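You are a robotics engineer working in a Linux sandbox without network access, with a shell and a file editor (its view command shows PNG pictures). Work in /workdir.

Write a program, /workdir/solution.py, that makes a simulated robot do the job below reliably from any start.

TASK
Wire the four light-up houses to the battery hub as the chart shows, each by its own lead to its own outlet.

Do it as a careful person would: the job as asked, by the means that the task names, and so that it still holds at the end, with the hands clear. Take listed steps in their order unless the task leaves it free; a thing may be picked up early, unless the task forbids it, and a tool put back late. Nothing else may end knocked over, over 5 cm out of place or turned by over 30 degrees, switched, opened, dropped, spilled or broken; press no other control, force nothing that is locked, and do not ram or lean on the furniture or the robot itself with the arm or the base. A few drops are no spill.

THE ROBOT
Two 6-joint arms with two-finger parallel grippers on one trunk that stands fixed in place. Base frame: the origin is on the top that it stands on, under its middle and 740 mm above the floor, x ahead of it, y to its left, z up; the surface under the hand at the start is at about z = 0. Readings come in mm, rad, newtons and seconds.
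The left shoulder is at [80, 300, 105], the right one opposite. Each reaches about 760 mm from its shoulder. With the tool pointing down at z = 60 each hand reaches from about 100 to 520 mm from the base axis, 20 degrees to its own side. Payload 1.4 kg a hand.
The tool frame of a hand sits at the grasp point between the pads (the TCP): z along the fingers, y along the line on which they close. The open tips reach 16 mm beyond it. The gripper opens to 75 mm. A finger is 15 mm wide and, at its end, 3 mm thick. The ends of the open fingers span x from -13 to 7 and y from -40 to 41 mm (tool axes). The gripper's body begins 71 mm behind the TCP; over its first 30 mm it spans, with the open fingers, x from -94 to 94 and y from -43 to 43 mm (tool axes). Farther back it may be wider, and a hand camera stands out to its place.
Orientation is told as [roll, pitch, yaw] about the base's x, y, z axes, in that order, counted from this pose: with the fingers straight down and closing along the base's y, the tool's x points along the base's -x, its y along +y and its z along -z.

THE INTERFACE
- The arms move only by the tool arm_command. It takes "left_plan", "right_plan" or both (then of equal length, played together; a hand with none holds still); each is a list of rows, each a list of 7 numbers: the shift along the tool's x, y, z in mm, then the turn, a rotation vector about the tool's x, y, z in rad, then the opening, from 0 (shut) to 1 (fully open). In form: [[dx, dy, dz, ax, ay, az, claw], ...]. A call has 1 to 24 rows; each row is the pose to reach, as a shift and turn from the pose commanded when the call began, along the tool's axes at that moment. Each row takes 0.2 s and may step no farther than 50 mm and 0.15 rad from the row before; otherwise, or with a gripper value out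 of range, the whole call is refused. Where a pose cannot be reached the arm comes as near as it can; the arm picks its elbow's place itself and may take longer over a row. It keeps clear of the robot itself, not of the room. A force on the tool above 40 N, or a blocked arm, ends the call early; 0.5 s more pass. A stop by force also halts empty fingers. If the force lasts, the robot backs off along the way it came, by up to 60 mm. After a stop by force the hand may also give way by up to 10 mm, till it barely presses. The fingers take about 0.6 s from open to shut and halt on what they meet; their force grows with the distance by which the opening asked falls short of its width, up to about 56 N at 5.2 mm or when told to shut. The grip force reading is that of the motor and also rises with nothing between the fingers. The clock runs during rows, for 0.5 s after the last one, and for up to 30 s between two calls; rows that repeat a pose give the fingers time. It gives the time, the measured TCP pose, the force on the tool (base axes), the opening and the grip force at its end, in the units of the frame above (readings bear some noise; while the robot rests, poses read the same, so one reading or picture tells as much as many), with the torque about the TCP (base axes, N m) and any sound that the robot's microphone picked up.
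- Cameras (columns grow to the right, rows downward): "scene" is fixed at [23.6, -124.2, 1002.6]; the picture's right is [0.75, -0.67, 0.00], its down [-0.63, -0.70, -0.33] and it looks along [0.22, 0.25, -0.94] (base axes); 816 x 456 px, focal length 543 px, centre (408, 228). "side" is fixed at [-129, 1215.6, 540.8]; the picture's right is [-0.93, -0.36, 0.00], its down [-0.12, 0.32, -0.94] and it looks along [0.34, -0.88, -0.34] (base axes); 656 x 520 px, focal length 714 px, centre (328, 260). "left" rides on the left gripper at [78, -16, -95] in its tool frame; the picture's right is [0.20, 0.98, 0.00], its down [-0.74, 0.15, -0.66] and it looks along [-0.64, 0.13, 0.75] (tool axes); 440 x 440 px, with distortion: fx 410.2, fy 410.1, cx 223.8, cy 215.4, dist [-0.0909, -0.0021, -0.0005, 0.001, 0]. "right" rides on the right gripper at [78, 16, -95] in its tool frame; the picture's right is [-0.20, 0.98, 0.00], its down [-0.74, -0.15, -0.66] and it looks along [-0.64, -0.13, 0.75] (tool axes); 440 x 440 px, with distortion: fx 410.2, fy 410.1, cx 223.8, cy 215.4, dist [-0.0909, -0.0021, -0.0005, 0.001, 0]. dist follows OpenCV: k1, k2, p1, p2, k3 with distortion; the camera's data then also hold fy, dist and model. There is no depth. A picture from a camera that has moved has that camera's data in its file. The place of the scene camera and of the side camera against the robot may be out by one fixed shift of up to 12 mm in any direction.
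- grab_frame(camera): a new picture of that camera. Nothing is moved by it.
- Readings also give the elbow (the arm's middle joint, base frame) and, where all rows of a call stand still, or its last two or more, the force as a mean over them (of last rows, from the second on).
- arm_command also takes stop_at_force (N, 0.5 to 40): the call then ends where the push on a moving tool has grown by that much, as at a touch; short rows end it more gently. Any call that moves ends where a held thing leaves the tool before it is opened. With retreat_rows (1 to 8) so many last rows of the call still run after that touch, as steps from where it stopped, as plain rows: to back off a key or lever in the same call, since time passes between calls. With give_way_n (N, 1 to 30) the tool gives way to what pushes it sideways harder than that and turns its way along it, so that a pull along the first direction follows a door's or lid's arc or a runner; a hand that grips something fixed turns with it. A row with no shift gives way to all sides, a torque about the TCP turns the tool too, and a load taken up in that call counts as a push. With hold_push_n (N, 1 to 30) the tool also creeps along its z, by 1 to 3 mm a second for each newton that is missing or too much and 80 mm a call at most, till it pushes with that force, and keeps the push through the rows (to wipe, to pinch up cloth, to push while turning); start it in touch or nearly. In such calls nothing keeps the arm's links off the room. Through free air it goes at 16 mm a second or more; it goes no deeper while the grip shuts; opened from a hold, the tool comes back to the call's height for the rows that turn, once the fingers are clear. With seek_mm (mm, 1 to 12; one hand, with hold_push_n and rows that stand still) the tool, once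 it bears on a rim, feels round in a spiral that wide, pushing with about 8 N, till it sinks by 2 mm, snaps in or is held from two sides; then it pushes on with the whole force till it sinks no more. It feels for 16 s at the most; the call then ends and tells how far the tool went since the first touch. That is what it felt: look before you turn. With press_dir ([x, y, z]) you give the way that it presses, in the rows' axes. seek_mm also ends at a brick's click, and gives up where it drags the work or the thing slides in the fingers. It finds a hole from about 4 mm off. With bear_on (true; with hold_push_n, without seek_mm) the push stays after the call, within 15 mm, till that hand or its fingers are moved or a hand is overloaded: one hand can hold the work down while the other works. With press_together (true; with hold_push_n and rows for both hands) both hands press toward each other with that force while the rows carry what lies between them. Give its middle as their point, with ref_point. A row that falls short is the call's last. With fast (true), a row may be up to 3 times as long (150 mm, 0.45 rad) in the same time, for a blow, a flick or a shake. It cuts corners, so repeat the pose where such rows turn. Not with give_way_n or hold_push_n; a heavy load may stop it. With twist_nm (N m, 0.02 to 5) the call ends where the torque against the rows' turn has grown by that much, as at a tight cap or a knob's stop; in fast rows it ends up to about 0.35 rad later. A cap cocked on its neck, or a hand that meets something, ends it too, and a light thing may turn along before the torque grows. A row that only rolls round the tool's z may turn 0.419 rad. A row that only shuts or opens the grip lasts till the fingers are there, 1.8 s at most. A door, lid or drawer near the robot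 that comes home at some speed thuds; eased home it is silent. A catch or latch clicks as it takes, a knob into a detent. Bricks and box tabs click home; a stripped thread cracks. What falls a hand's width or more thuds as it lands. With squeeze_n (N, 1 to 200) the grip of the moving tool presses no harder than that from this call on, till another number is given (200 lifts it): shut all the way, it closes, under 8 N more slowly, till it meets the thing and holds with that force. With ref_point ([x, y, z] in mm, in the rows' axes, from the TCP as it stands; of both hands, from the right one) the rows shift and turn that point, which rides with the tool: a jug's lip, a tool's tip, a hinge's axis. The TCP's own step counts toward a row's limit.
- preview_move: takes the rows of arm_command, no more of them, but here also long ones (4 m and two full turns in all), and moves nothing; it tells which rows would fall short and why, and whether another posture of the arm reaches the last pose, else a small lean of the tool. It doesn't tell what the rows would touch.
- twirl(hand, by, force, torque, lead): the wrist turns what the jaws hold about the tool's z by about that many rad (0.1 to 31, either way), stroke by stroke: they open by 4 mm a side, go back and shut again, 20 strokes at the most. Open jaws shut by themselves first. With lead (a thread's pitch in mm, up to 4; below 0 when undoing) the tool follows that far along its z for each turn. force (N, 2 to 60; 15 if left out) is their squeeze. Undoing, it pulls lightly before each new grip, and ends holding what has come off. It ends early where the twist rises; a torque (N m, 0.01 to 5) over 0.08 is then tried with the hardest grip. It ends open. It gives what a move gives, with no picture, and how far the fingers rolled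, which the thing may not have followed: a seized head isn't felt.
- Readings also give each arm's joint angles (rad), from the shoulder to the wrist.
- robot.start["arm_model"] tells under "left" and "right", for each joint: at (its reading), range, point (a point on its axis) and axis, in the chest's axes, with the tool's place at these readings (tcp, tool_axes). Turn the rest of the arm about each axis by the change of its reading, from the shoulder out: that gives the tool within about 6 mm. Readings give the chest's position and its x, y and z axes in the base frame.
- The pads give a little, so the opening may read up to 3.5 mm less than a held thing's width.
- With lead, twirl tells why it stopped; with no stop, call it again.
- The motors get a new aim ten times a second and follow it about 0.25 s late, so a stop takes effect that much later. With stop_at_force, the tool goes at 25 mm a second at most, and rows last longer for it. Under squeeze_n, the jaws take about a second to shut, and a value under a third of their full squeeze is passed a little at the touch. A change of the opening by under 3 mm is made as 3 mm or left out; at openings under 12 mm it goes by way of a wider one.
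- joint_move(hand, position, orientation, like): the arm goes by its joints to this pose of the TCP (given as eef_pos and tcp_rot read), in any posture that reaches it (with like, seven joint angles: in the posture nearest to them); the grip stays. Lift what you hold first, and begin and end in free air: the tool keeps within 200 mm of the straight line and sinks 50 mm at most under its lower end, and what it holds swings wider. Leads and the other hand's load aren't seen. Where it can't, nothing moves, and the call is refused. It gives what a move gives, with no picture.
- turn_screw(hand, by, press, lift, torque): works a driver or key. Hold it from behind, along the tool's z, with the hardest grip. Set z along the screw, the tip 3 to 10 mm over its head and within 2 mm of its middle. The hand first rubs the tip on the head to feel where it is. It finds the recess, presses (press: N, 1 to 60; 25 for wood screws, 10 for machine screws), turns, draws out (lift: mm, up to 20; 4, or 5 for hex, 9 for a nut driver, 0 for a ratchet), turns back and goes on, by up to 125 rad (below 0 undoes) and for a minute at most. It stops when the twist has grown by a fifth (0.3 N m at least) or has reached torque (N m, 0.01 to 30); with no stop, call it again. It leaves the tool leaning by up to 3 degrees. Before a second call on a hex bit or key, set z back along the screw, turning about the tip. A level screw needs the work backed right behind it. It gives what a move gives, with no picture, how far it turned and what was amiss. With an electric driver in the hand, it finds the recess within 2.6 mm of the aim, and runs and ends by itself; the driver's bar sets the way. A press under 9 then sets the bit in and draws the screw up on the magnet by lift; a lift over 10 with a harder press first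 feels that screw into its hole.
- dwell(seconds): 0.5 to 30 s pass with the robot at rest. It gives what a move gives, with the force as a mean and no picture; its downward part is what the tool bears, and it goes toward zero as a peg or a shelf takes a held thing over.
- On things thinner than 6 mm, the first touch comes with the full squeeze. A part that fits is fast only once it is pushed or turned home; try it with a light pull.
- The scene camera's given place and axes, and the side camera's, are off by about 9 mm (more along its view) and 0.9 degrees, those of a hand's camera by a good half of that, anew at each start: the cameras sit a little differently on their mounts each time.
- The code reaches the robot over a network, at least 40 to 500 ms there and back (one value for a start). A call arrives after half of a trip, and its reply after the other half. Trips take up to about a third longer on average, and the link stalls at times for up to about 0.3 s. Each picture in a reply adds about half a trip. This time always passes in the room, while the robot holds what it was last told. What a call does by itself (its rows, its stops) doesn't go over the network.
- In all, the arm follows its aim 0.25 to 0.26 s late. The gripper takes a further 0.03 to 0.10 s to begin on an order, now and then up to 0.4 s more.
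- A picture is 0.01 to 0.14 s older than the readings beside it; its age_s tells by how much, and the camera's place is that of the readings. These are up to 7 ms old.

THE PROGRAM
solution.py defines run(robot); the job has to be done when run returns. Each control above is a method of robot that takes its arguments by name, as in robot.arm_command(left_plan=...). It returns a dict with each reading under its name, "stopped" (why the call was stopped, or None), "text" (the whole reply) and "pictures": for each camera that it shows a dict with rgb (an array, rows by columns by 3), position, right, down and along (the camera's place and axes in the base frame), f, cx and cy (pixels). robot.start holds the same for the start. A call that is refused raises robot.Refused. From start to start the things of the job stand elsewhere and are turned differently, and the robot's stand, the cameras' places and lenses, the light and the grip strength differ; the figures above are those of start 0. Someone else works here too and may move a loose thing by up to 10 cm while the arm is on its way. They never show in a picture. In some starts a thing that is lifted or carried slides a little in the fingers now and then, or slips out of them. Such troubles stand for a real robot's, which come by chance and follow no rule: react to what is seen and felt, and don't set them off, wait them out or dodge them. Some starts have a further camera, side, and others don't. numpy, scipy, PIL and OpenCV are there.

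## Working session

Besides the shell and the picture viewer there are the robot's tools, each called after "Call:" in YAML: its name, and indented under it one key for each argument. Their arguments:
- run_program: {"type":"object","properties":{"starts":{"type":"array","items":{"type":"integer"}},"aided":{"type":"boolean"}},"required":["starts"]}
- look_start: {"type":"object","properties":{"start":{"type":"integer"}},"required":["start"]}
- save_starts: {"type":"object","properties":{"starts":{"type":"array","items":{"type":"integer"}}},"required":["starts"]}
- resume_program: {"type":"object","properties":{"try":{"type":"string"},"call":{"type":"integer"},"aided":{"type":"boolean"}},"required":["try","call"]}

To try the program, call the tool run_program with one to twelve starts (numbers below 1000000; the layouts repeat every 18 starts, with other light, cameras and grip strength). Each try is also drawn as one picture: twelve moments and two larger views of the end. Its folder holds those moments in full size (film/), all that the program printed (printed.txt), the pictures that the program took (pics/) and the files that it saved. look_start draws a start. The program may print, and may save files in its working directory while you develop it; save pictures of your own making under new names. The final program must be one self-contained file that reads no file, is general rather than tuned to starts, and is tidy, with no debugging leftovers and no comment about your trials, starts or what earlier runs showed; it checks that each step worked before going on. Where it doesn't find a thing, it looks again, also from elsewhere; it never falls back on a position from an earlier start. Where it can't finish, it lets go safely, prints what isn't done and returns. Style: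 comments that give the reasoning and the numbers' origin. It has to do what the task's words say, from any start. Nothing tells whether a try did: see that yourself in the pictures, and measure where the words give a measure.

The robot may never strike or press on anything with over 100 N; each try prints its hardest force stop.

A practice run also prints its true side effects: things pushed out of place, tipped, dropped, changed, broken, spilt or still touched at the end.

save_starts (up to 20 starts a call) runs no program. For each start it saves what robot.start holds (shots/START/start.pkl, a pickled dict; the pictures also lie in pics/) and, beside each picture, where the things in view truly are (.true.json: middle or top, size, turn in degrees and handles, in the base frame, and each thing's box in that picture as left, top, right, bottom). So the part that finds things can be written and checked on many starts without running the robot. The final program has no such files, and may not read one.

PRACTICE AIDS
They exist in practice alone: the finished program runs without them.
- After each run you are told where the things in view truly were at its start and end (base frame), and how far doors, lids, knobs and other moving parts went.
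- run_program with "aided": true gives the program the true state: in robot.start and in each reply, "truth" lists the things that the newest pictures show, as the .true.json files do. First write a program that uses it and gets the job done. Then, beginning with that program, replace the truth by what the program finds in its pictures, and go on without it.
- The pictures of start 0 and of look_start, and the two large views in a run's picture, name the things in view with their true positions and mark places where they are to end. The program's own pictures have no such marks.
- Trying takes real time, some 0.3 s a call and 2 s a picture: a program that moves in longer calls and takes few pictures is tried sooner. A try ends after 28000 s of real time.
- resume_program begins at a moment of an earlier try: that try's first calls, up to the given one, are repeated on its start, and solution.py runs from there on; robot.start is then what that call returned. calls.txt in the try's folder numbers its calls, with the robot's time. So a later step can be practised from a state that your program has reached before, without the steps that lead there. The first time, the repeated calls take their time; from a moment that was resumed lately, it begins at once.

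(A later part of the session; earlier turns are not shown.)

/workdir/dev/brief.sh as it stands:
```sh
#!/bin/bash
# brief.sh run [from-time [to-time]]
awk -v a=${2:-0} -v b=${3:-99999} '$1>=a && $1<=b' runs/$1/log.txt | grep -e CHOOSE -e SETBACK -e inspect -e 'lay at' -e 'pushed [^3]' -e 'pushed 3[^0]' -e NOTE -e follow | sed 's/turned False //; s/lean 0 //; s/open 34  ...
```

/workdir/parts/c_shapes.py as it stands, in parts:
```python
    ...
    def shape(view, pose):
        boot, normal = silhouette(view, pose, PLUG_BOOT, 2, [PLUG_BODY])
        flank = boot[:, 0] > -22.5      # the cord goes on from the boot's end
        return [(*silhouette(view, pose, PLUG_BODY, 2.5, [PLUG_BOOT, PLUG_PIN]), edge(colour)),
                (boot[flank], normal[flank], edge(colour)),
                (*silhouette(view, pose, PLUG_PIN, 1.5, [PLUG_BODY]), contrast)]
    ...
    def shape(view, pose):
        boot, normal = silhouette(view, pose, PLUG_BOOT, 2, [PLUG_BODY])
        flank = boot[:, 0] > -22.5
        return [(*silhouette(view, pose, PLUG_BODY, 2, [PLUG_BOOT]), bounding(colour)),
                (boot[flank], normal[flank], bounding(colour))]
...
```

```bash
cd /workdir && bash dev/brief.sh 027_start16 640 1000 | head -70; echo; bash dev/brief.sh 027_start14 560 1150 | head -90
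```

```text
 650 v164 NOTE missed [0.3 -2.2 0.8]
 665 v172 NOTE missed [0.3 -1.8 -1. ]
 678 v178 NOTE missed [0.3 -1.1 -0.6]
 689 v183 NOTE missed [-0.2 1.1 -0.7]
 707 v189 pushed 36
 709 v190 pushed 42
 714 v192 inspect red outlet 4 [-8.3 -0.3 -0.2] [-1.2 0.2 -0.5] support 0.18 108 inside 0.57
 714 v192 SETBACK the red plug is not home in outlet 4
 717 v193 inspect blue outlet 2 [-3.3 -0.3 0. ] [-0.8 -0. -0.3] support 0.12 82 inside 0.0
 717 v193 inspect red outlet 4 [-2. -0.4 0.1] [0.4 -0.6 -1.3] support 0.32 77 inside 0.23
 717 v193 inspect white outlet 3 [-0.2 0.4 0.2] [1.7 -0.1 -0.8] support 0.95 78 inside 0.88
 717 v193 inspect yellow outlet 1 [-0.9 -0.3 0.3] [-1.7 -1. 0.5] support 1.0 88 inside 1.0
 721 v194 CHOOSE red [365. -71. 12] -168 right tilt 0.1 turned True lean 0.15 open 26 None 5.2
 736 v201 lay at [340. -120. 7.5] 103
 749 v203 CHOOSE red [395. -54. 5] 164 right turned True lean 0.15 open 26 None 4.9
 766 v210 lay at [300. -80. 7.5] -103
 783 v212 CHOOSE red [333. -111. 9] 177 right turned True None 5.2
 799 v219 lay at [220. -120. 7.5] -103
 820 v222 NOTE orders [('rb', 0.0), ('br', 4.0)]
 820 v222 CHOOSE red [230. -39. 13] -157 left None 4.5
 835 v223 SETBACK the red plug needs another grip
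 835 v223 CHOOSE red [215. -130. 6] -114 left None 4.4
 841 v224 NOTE cords [10. 11] landing -5
 853 v230 lay at [180. 20. 7.5] -103
 861 v231 NOTE spot taken
 861 v231 lay at [220. -240. 7.5] -103
 885 v234 CHOOSE red [242. -162. 7] -71 right tilt 0.1 None 4.8
 905 v240 lay at [240. -240. 7.5] -17
 920 v242 CHOOSE blue [144. 218. 6] -159 left tilt 0.1 lean -0.3 open 26 None 7.1
 947 v250 lay at [180. 100. 7.5] -69
 962 v252 CHOOSE blue [178. 102. 10] -77 left tilt 0.1 None 5.0
 976 v260 lay at [180. 60. 7.5] -69
 984 v262 CHOOSE blue [182. 61. 10] -77 left outlet 2 4.9

 565 v141 CHOOSE yellow [265. 206. 8] 25 left outlet 1 1.3
 613 v155 inspect yellow outlet 1 [0.3 -0.4 0.3] [0.1 0. 0.8] support 1.0 99 inside 1.0
 613 v155 CHOOSE yellow [237. 255. 8] 44 left its house 3.1
 619 v156 SETBACK the yellow plug is no longer where it was
 619 v156 CHOOSE yellow [301. 264. 6] 45 left its house 2.6
 671 v169 inspect yellow its house [0.6 0.1 -0.4] [1.5 -0.2 0.6] support 0.99 101 inside 1.0
 671 v169 NOTE orders [('rbw', 1.7), ('rwb', 1.7), ('wrb', 1.7), ('brw', 5.6)]
 671 v169 CHOOSE blue [190. 416. 6] -69 left turned True None 4.9
 680 v170 SETBACK the blue plug is no longer where it was
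 680 v170 CHOOSE red [349. 171. 6] 70 left outlet 4 0.5
 687 v171 NOTE cords [10. 11] landing -5
 729 v189 inspect red outlet 4 [0.3 0. 0.3] [-0.2 0.8 -0.2] support 1.0 99 inside 1.0
 729 v189 CHOOSE red [313. 201. 8] 71 left its house 1.5
 735 v190 SETBACK the red plug is no longer where it was
 735 v190 CHOOSE red [333. 214. 7] -34 left its house 1.3
 741 v191 NOTE cords [11. 12. 2. 11] landing -10
 764 v199 SETBACK a cord holds the left hand back
 764 v200 lay at [340. 260. 7.5] -34
 773 v202 CHOOSE red [344. 258. 7] -52 left its house 2.0
 820 v220 inspect red its house [0.7 -0. -0.3] [2. 0. 1.7] support 0.89 99 inside 1.0
 820 v220 NOTE orders [('bw', 0.0), ('wb', 2.8)]
 820 v220 CHOOSE blue [259. 523. -1] 100 left outlet 2 1.5
 850 v226 NOTE hanging {'yellow'} 6
 886 v237 inspect blue outlet 2 [0.2 -0.3 0.3] [-0.1 0.4 0.6] support 1.0 103 inside 1.0
 886 v237 CHOOSE blue [228. 523. 7] 4 left its house 2.6
 892 v238 SETBACK the blue plug is no longer where it was
 892 v238 CHOOSE blue [409. 502. 3] -2 left its house 3.7
 904 v243 SETBACK the fingers do not get down by the blue plug
 911 v244 CHOOSE blue [403. 501. 7] -2 left lean 0.3 open 26 its house 3.2
 915 v245 NOTE cords [10. 11. 4. 5. 6. 7. 8. 9. 10. 11. 12. 13. 14. 15. 16. 17. 18. 19. 20. 1. 2. 3. 4. 5. 6. 7. 8. 9. 10. 11. 12.
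 921 v249 SETBACK the fingers do not get down by the blue plug
 944 v255 NOTE no grip []
 947 v256 follow blue 27 [292. 423. 3] True
 952 v257 follow blue 49 [346. 502. 3] False
 952 v257 CHOOSE cord blue end [346. 502. 3] at [299. 507. 3] to [180. 480. 7.5] left tilt 0.3 open 17
 967 v263 NOTE pinched 2.2
 986 v265 follow blue 22 [223. 517. 3] True
 989 v266 follow blue 14 [198. 449. 3] False
 989 v266 CHOOSE cord blue end [347. 514. 3] at [312. 517. 3] to [200. 520. 7.5] left tilt 0.3 turned True open 17
 1006 v273 NOTE pinched 2.2
 1019 v274 CHOOSE blue [353. 548. 5] 10 left lean 0.15 open 26 its house 3.0
 1042 v286 NOTE hanging {'white'} 2
 1048 v287 SETBACK no clear way for the left hand
 1050 v288 lay at [180. 520. 7.5] 0
 1065 v289 NOTE spot taken
 1065 v289 lay at [300. 180. 7.5] -69
 1085 v290 NOTE spot taken
 1085 v290 lay at [220. 220. 7.5] 17
 1097 v291 NOTE spot taken
 1118 v296 NOTE no grip [[163,285, 9], -56)]
 1118 v296 SETBACK no hand can get at the blue cord
 1118 v296 NOTE no grip [[163,285, 9], -56)]
 1118 v296 SETBACK no hand can get at the blue cord
 1118 v296 NOTE no grip [[163,285, 9], -56)]
 1118 v296 SETBACK no hand can get at the blue cord
 1134 v300 NOTE orders [('bw', 0.0), ('wb', 0.0)]
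 1144 v303 CHOOSE white [240. 559. 8] -30 left outlet 3 1.8
```

```bash
cd /workdir && python3 - <<'E'
import cv2,glob,numpy as np
ims=[cv2.imread(sorted(glob.glob(f'runs/027_start{s}/film/*'))[-1]) for s in (16,14,4,10)]
print([i.shape for i in ims]);import sys;sys.path.insert(0,'dev');from tile import tile
h=min(i.shape[0] for i in ims);ims=[cv2.resize(i,(800,int(800*i.shape[0]/i.shape[1]))) for i in ims]
H=max(i.shape[0] for i in ims);ims=[cv2.copyMakeBorder(i,0,H-i.shape[0],0,0,0) for i in ims]
cv2.imwrite('dev/t.png',np.vstack([np.hstack(ims[:2]),np.hstack(ims[2:])]))
E
```

```text
[(400, 640, 3), (400, 640, 3), (400, 640, 3), (400, 640, 3)]
```

View /workdir/dev/t.png

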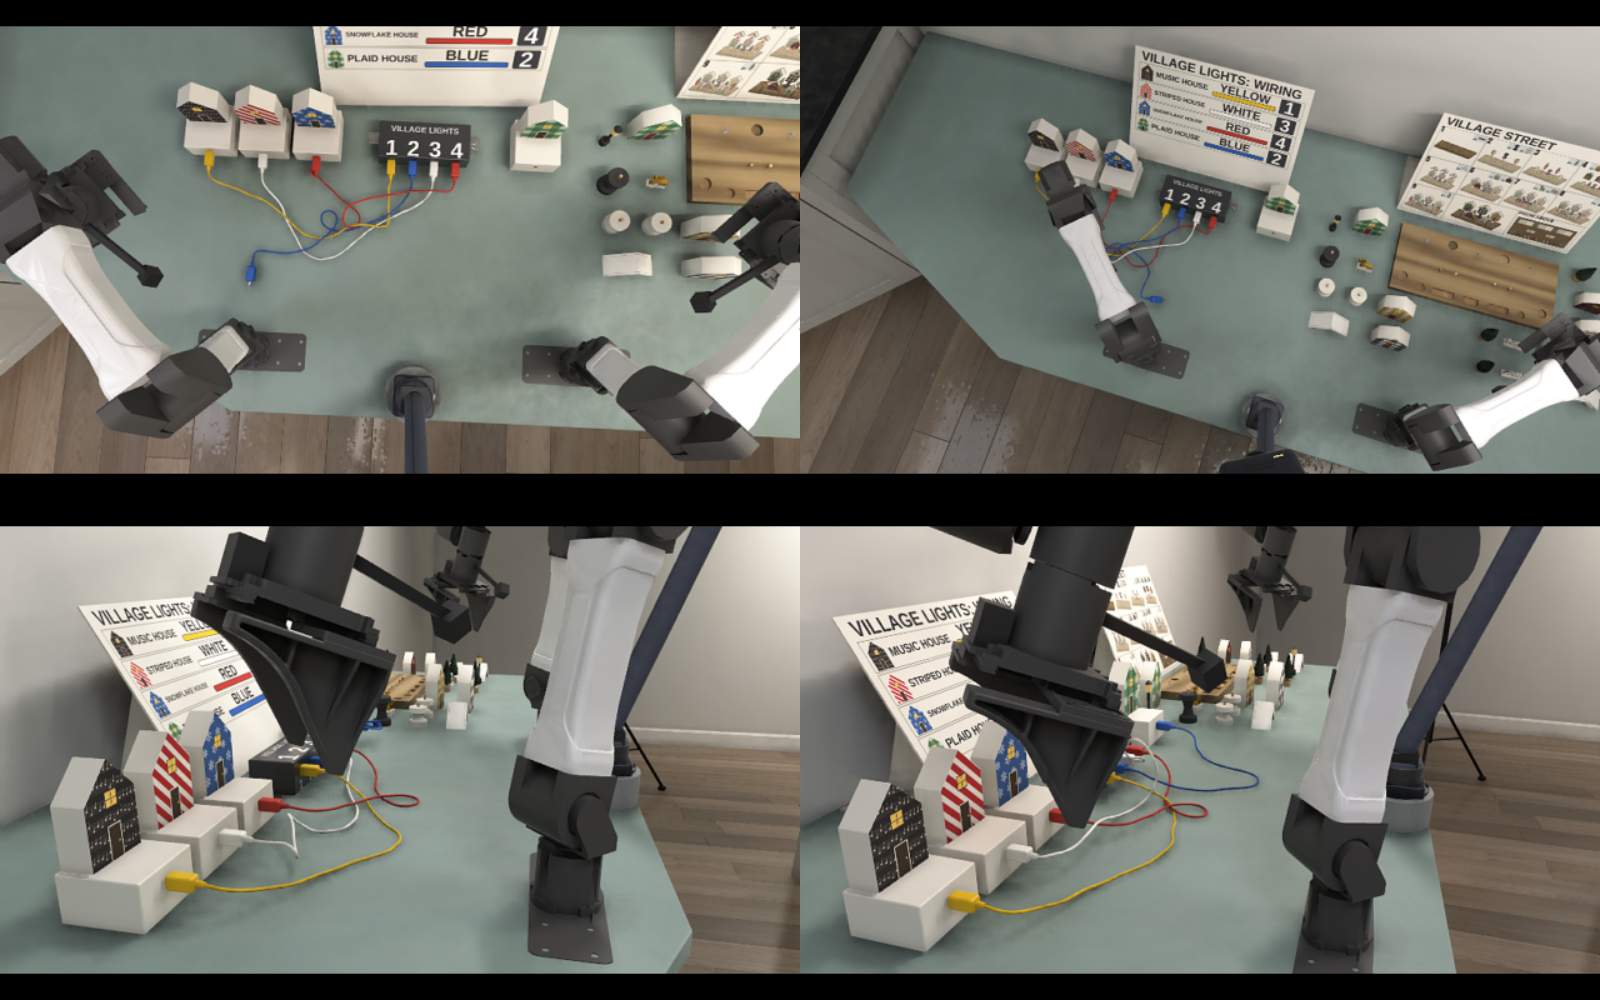

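```bash
cd /workdir && wc -l parts/* && ls dev runs | head -120
```

```text
    68 parts/a_head.py
   300 parts/b_view.py
   191 parts/c_shapes.py
   182 parts/d_find.py
   264 parts/e_arm.py
   302 parts/f_room.py
   155 parts/g_survey.py
   589 parts/h_job.py
  2051 total
dev:
ba.py
base.py
brief.sh
build.py
cal2.py
cal3.pkl
cal3.py
cal4.py
cal5.py
cal6.py
cal7.py
cal8.py
cal9.py
cal_f.py
cal_plug.py
cam.py
e1.py
ed.py
fake.py
fit.py
layouts.py
lefts.png
lib.py
o1.txt
o2.txt
plot.py
rect.py
resume.sh
scenes0.png
scenes1.png
scenes2.png
sheet.py
t.png
t1.py
t2.png
t2.py
t3.pkl
t3.py
t4.py
t5.py
t6.py
t7.py
t8.py
t_fuzz.py
t_hang.py
t_held.py
t_lag.py
t_lag2.py
t_multi.py
t_self.py
t_trace.py
tile.py
x_collect.py
x_common.py
x_debug.py
x_grasp.py
x_grasp2.py
x_grasp3.py
x_inject.py
x_lag.py
x_resume.py
x_self.py
x_survey.py

runs:
002_start0
003_start0
004_start0
004_start2
005_start0
006_start0
007_start1
008_start3
008_start5
008_start6
008_start7
008_start8
009_start5
010_start3
010_start5
010_start7
011_start5
011_start7
012_start5
012_start8
013_start0
013_start1
013_start14
014_start12
014_start3
015_start0
015_start12
015_start7
016_start0
016_start3
017_start10
017_start14
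017_start18
017_start20
017_start4
017_start6
018_start20
018_start21
018_start25
018_start3
019_start20
019_start21
019_start25
019_start3
020_start3
021_start4
022_start4
023_start4
024_start6
025_start26
025_start27
025_start29
025_start31
025_start33
```

```bash
cd /workdir && cat parts/a_head* parts/e_arm*
```

```text
"""Wires the four light-up houses to the battery hub as the chart shows.

Lengths are in mm, angles in rad, forces in N; places are in the base frame
unless a comment says otherwise.
"""
import contextlib
import copy
import functools
import itertools

import cv2
import numpy as np
from scipy.ndimage import gaussian_filter1d
from scipy.spatial.transform import Rotation

# ---------------------------------------------------------------- geometry

X, Y, Z = np.eye(3)
TOOL_DOWN = np.diag([-1.0, 1.0, -1.0])      # tool axes at roll = pitch = yaw = 0


def rot(vector):
    return cv2.Rodrigues(np.asarray(vector, float))[0]


def rotvec(matrix):
    return Rotation.from_matrix(matrix).as_rotvec()


def norm(vector):
    return float(np.linalg.norm(vector))


def wrap(angle):
    return (angle + np.pi) % (2 * np.pi) - np.pi


class Pose:
    """A place p and axes R (columns); a @ b chains two poses."""

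    def __init__(self, p=(0, 0, 0), R=None):
        self.p = np.array(p, float)
        self.R = np.eye(3) if R is None else np.array(R, float)

    def __matmul__(self, other):
        return Pose(self.p + self.R @ other.p, self.R @ other.R)

    def inv(self):
        return Pose(-self.R.T @ self.p, self.R.T)

    def at(self, points):
        return np.asarray(points, float) @ self.R.T + self.p

    def moved(self, shift):
        return Pose(self.p + shift, self.R)

    def toward(self, other, part):
        return Pose(self.p + part * (other.p - self.p),
                    rot(part * rotvec(other.R @ self.R.T)) @ self.R)

    @property
    def heading(self):
        return float(np.arctan2(self.R[1, 0], self.R[0, 0]))


def level(p, heading):
    return Pose(p, rot(Z * heading))


# ---------------------------------------------------------------- the arms

class Trouble(Exception):
    """A step did not work; it may be tried again."""


def hand_pose(p, heading, tilt):
    """The fingers point down and, by tilt, ahead; the camera is behind them."""
    return Pose(p, rot(Z * heading) @ rot(-Y * tilt) @ TOOL_DOWN)


class Kinematics:
    """The six real joints of an arm (the model's third is a dummy)."""
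    USED = [0, 1, 3, 4, 5, 6]

    def __init__(self, start, side):
        model = start["arm_model"][side]
        chest = Pose(start["chest position"], Rotation.from_matrix(np.array(start["chest axes"]).T).as_matrix())
        self.home, self.range = (np.array(model[k])[self.USED] for k in ("at", "range"))
        self.points = chest.at(np.array(model["point"])[self.USED])
        self.axes = np.array(model["axis"])[self.USED] @ chest.R.T
        self.axes /= np.linalg.norm(self.axes, axis=1, keepdims=True)
        self.tool = chest @ Pose(model["tcp"], Rotation.from_matrix(np.array(model["tool_axes"]).T).as_matrix())
        self.base = self.points[0] * [1, 1, 0]
        self.range[0, 1] = 1.42     # swung farther inward, the arm meets the pole between the bases

    def corrected(self, errors):
        """The arm as it truly is, if its joints read short by the first six errors
        and it stands shifted by the last three."""
        true = copy.copy(self)
        true.home, true.points, true.tool = self.home - errors[:6], self.points + errors[6:], self.tool.moved(errors[6:])
        return true

    def bearing(self, point):
        return float(np.arctan2(point[1] - self.base[1], point[0] - self.base[0]))

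    def forward(self, q):
        """The tool's pose and its Jacobian."""
        link, points, axes = Pose(), [], []
        for point, axis, angle in zip(self.points, self.axes, q - self.home):
            points.append(link.at(point))
            axes.append(link.R @ axis)
            turn = rot(axis * angle)
            link = link @ Pose(point - turn @ point, turn)
        tool = link @ self.tool
        return tool, np.vstack([np.cross(axes, tool.p - np.array(points)).T, np.array(axes).T])

    def solve(self, goal, q=None):
        """Joint angles for a pose, and how far (rad) they keep from the joints'
        ends and from a stretched elbow; below 0 if it is out of reach."""
        if q is None:
            q = self.home.copy()
            q[0] += (self.bearing(goal.p) - self.bearing(self.tool.p)) * self.axes[0, 2]
            q[5] += wrap(np.arctan2(-goal.R[0, 1], goal.R[1, 1]) - self.bearing(goal.p)) * self.axes[5, 2]
        for _ in range(16):
            tool, jacobian = self.forward(q)
            miss = np.r_[(goal.p - tool.p) / 200, rotvec(goal.R @ tool.R.T)]
            if abs(miss).max() < 5e-5:
                # The elbow is straight at 0.24 rad.
                return q, min((q - self.range[:, 0]).min(), (self.range[:, 1] - q).min(), q[2] - 0.45)
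            jacobian[:3] /= 200
            step = np.linalg.solve(jacobian.T @ jacobian + 2e-4 * np.eye(6), jacobian.T @ miss)
            q = q + step * min(1, 0.4 / (abs(step).max() + 1e-9))
        return q, -1.0

    def route(self, start, q, goal, speed):
        """Joint angles row by row, easing in and out. The TCP goes straight; the
        hand turns as its joints would, so never through the roll's dead sector."""
        end, room = self.solve(goal, q if norm(rotvec(goal.R @ start.R.T)) < 0.5 else None)
        if room < 0.02:
            raise Trouble("a pose is out of reach")
        # A radian counts as the 250 mm from the wrist to the fingertips.
        length = max(norm(goal.p - start.p), 250 * abs(end - q).max())
        count = int(np.ceil(max(1.5 * length / (0.2 * speed), 0.55 * length ** 0.5, 1)))
        route = [q]
        for share in (1 - np.cos(np.pi * np.arange(1, count + 1) / count)) / 2:
            between = q + share * (end - q)
            step, room = self.solve(Pose(start.toward(goal, share).p, self.forward(between)[0].R), between)
            if room < 0 and share > 0.2:
                raise Trouble("the way is out of reach")
            route.append(step if room >= 0 else between)
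        return np.array(route)


class Arm:
    """Moves one arm. Its joints are springs with dry friction: each stops short
    of its aim, so the aim is led by that slack. Rows count from the pose last
    commanded, which a stop changes untold; so that pose is learnt from where the
    joints come to rest."""
    # Measured by turning each joint to and fro, and by pressing on a plinth.
    SAG = np.array([0, -2, -2.4, -0.8, 0.6, 0.2]) / 1000
    SLACK = np.array([7.1, 15.7, 19, 15.2, 15.3, 14.4]) / 1000
    SCATTER = 0.0035
    STIFFNESS = np.array([80, 80, 80, 10, 10, 10]) * 1000.0     # N mm / rad

    def __init__(self, robot, side):
        self.robot, self.side = robot, side
        self.told = self.kin = Kinematics(robot.start, side)        # as it reads, and as it truly is
        self.take(robot.start)
        self.aim = self.read            # the pose last commanded
        self.doubt = self.SLACK ** 2    # the variance of its joint angles
        self.opening = 75.0             # the opening last commanded
        self.give = 14                  # how far a cord may hold the hand off its goal
        self.mount = self.read.inv() @ camera_pose(robot.start["pictures"][side])
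        self.eye = find_camera(robot.start["pictures"][side], self.mount, self.width)

    @property
    def pose(self):
        return self.kin.forward(self.q)[0]

    def find_camera(self):
        self.eye = find_camera(self.robot.grab_frame(camera=self.side)["pictures"][self.side], self.mount, self.width)

    def take(self, reading):
        place, turn, joints, self.width = (reading[f"{self.side}_{name}"] for name in
                                           ("eef_pos", "tcp_rot", "joint angles", "grip_width"))
        self.read = Pose(place, Rotation.from_euler("xyz", turn).as_matrix() @ TOOL_DOWN)
        self.q = self.told.solve(self.read, np.array(joints)[self.told.USED])[0]

    def send(self, aims, **options):
        """One call. Gives why it ended early, if it did."""
        steps = [self.aim.inv() @ aim for aim in aims]
        plan = [[float(v) for v in (*s.p, *rotvec(s.R), self.opening / 75)] for s in steps]
        try:
            reading = self.robot.arm_command(**{f"{self.side}_plan": plan}, **options)
        except self.robot.Refused as refusal:
            raise Trouble(f"a move was refused: {refusal}") from None
        self.take(reading)
        self.aim = aims[-1]
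        short = next((reading[k] for k in reading if k.startswith(f"{self.side} hand")), None)
        if reading["stopped"] or short:
            self.aim, self.doubt = self.read, (2 * self.SLACK) ** 2
        return reading["stopped"], short

    def play(self, aims, opening=None, **options):
        """Sends these aims as rows, with more between where a step is too long."""
        def steps(a, b):
            count = int(max(norm(b.p - a.p) / 48, norm(rotvec(b.R @ a.R.T)) / 0.14)) + 1
            return [a.toward(b, (k + 1) / count) for k in range(count)]

        self.opening = self.opening if opening is None else opening
        rows = [row for a, b in zip([self.aim] + aims, aims) for row in steps(a, b)]
        for first in range(0, len(rows), 24):
            before = self.aim
            stopped, short = self.send(rows[first:first + 24], **options)
            if short:       # at the edge of what the robot allows, the next small move would fall short too
                self.send(steps(self.aim, before)[:1] * 3)
            if stopped or short:
                raise Trouble(f"the {self.side} arm was held up: {stopped or short}")

    def fingers(self, opening, **options):
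        self.play([self.aim] * 5, opening, **options)

    def slack(self, q):
        """The shoulder's friction grows with its load, as the arm leans out."""
        return self.SLACK + [0, 0.019 * (q[1] + 0.08), 0, 0, 0, 0]

    def lead(self, q, turn):
        """How far ahead to aim each joint for this turn; a joint that is to stay
        is aimed at the middle of its slack, where it does not creep."""
        return self.SAG + np.sign(turn) * (abs(turn) > 0.0008) * self.slack(q) * (0.87 + 0.15 * ramp(abs(turn), 0, 0.02))

    def move(self, goal, speed=200, opening=None, learn=True):
        route = self.kin.route(self.pose, self.q, goal, speed)
        turns = [route[min(k + 2, len(route) - 1)] - route[max(k - 3, 0)] for k in range(1, len(route))]
        if norm(route[-1] - route[0]) < 0.15:
            turns = [route[-1] - route[0]] * len(turns)
        low, high = self.kin.range.T
        aims = [np.clip(q + self.lead(q, turn), low + 0.01, high - 0.01) for q, turn in zip(route[1:], turns)]
        self.play([self.told.forward(q)[0] for q in aims + aims[-1:]], opening)
        if learn:
            # A Kalman step for each joint; one that was to stay may rest anywhere in its slack.
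            noise = np.where(abs(turns[-1]) > 0.0008, self.SCATTER, 0.6 * self.slack(self.q)) ** 2
            self.doubt = self.doubt + (self.SCATTER / 3) ** 2
            gain = self.doubt / (self.doubt + noise)
            self.aim = self.told.forward(aims[-1] + gain * (self.q + self.lead(self.q, turns[-1]) - aims[-1]))[0]
            self.doubt = (1 - gain) * self.doubt

    def carry(self, goal):
        """Goes in short legs, since a cord may have been caught with the plug: the wrist
        then gives by 6 mm a newton, while a free hand arrives within 5 mm."""
        stops = [self.pose]
        for q in self.kin.route(self.pose, self.q, goal, 50):
            pose = self.kin.forward(q)[0]
            if norm(pose.p - stops[-1].p) > 45 and norm(goal.p - pose.p) > 15 and self.kin.solve(pose, q)[1] > 0.03:
                stops.append(pose)
        for last, stop in zip(stops, stops[1:] + [goal]):
            self.move(stop, learn=False)
            log("    leg", round(norm(self.pose.p - stop.p), 1), when=norm(self.pose.p - stop.p) > 5)
            if norm(self.pose.p - stop.p) > self.give:
                self.move(last, learn=False)
                raise Trouble(f"a cord holds the {self.side} hand back")

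    def shift(self, by, speed, learn=True):
        """Moves the hand by so much; where that would stretch the arm too far, it draws in as well."""
        inward = -rot(Z * self.kin.bearing(self.pose.p))[:, 0]
        goals = [self.pose.moved(by + inward * far) for far in (0, 10, 20, 35, 60)]
        self.move(next((goal for goal in goals if self.kin.solve(goal, self.q)[1] > 0.03), goals[0]), speed, learn=learn)

    def bent(self, goal, force, point, since):
        """The aim at which the soft joints, coming from the angles since, put the
        hand at the goal and press with this force at this point."""
        q = self.kin.solve(goal, self.q)[0]
        load = self.kin.forward(q)[1].T @ np.r_[force, np.cross(point - goal.p, force)]
        return self.told.forward(q + load / self.STIFFNESS + self.lead(q, q - since))[0]

    def look(self):
        """A picture from this hand; it also tells where the hand has crept to."""
        picture = self.robot.grab_frame(camera=self.side)["pictures"][self.side]
        self.read = camera_pose(picture) @ self.mount.inv()
        self.q = self.told.solve(self.read, self.q)[0]
        tool = self.pose
        whole = View(picture, tool @ self.eye)
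        view = whole.hiding([tool.at(part) for part in finger_parts(self.width) + [FINGER_RAILS]], 2)
        view.arm, view.q, view.tool, view.whole = self, self.q, tool, whole
        return view

    def place(self, view):
        """Moves one of its views to where it is now thought to have been taken."""
        view.tool = self.kin.forward(view.q)[0]
        view.pose = view.whole.pose = view.tool @ self.eye


class Calibration:
    """The joints read off by fixed angles and each arm by a fixed shift, which adds
    up to centimetres. Least squares finds these errors and the fixtures' places
    together: a fixture stands level, and in one place from wherever it is seen."""
    ARM_DOUBT = [0.02] * 3 + [0.06] * 3 + [9] * 3
    # What such errors leave unexplained in a sighting: the links' flex, the camera's mount.
    NOISE = spread_of([1.5] * 3 + [0.008] * 3)

    def __init__(self, arms):
        self.arms, self.fixtures, self.sightings = arms, [], []
        self.state = np.zeros(18)       # nine errors an arm, then x, y and heading of each fixture

    def learn(self, view, fixture, fit):
        if fixture not in self.fixtures:
            self.fixtures.append(fixture)
            self.state = np.r_[self.state, fit.pose.p[:2], fit.pose.heading]
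        self.sightings.append((view.arm, view.q, fixture, view.tool.inv() @ fit.pose, np.linalg.inv(fit.spread + self.NOISE)))
        prior = np.r_[np.tile(self.ARM_DOUBT, 2) ** -2.0, np.zeros(len(self.state) - 18)]
        self.apply()
        for _ in range(4):
            info, pull = np.diag(prior), -prior * self.state
            for arm, q, fixture, relative, weight in self.sightings:
                tool, jacobian = arm.kin.forward(q)
                seen = tool @ relative
                miss = np.r_[fixture.pose.p - seen.p, rotvec(fixture.pose.R @ seen.R.T)]
                a, f = 9 * self.arms.index(arm), 18 + 3 * self.fixtures.index(fixture)
                gain = np.zeros((6, len(self.state)))
                gain[:, a:a + 6] = jacobian
                gain[:3, a:a + 9] += np.c_[np.cross(jacobian[3:].T, seen.p - tool.p).T, np.eye(3)]
                gain[[0, 1, 5], [f, f + 1, f + 2]] = -1
                weighted = gain.T @ weight / (1 + miss @ weight @ miss / 20)       # wild sightings count little
                info, pull = info + weighted @ gain, pull + weighted @ miss
            self.state = self.state + np.linalg.solve(info, pull)
            self.apply()

    def apply(self):
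        for arm, errors in zip(self.arms, self.state[:18].reshape(2, 9)):
            arm.kin = arm.told.corrected(errors)
        for fixture, (x, y, heading) in zip(self.fixtures, self.state[18:].reshape(-1, 3)):
            fixture.pose = level([x, y, 0], heading)
```

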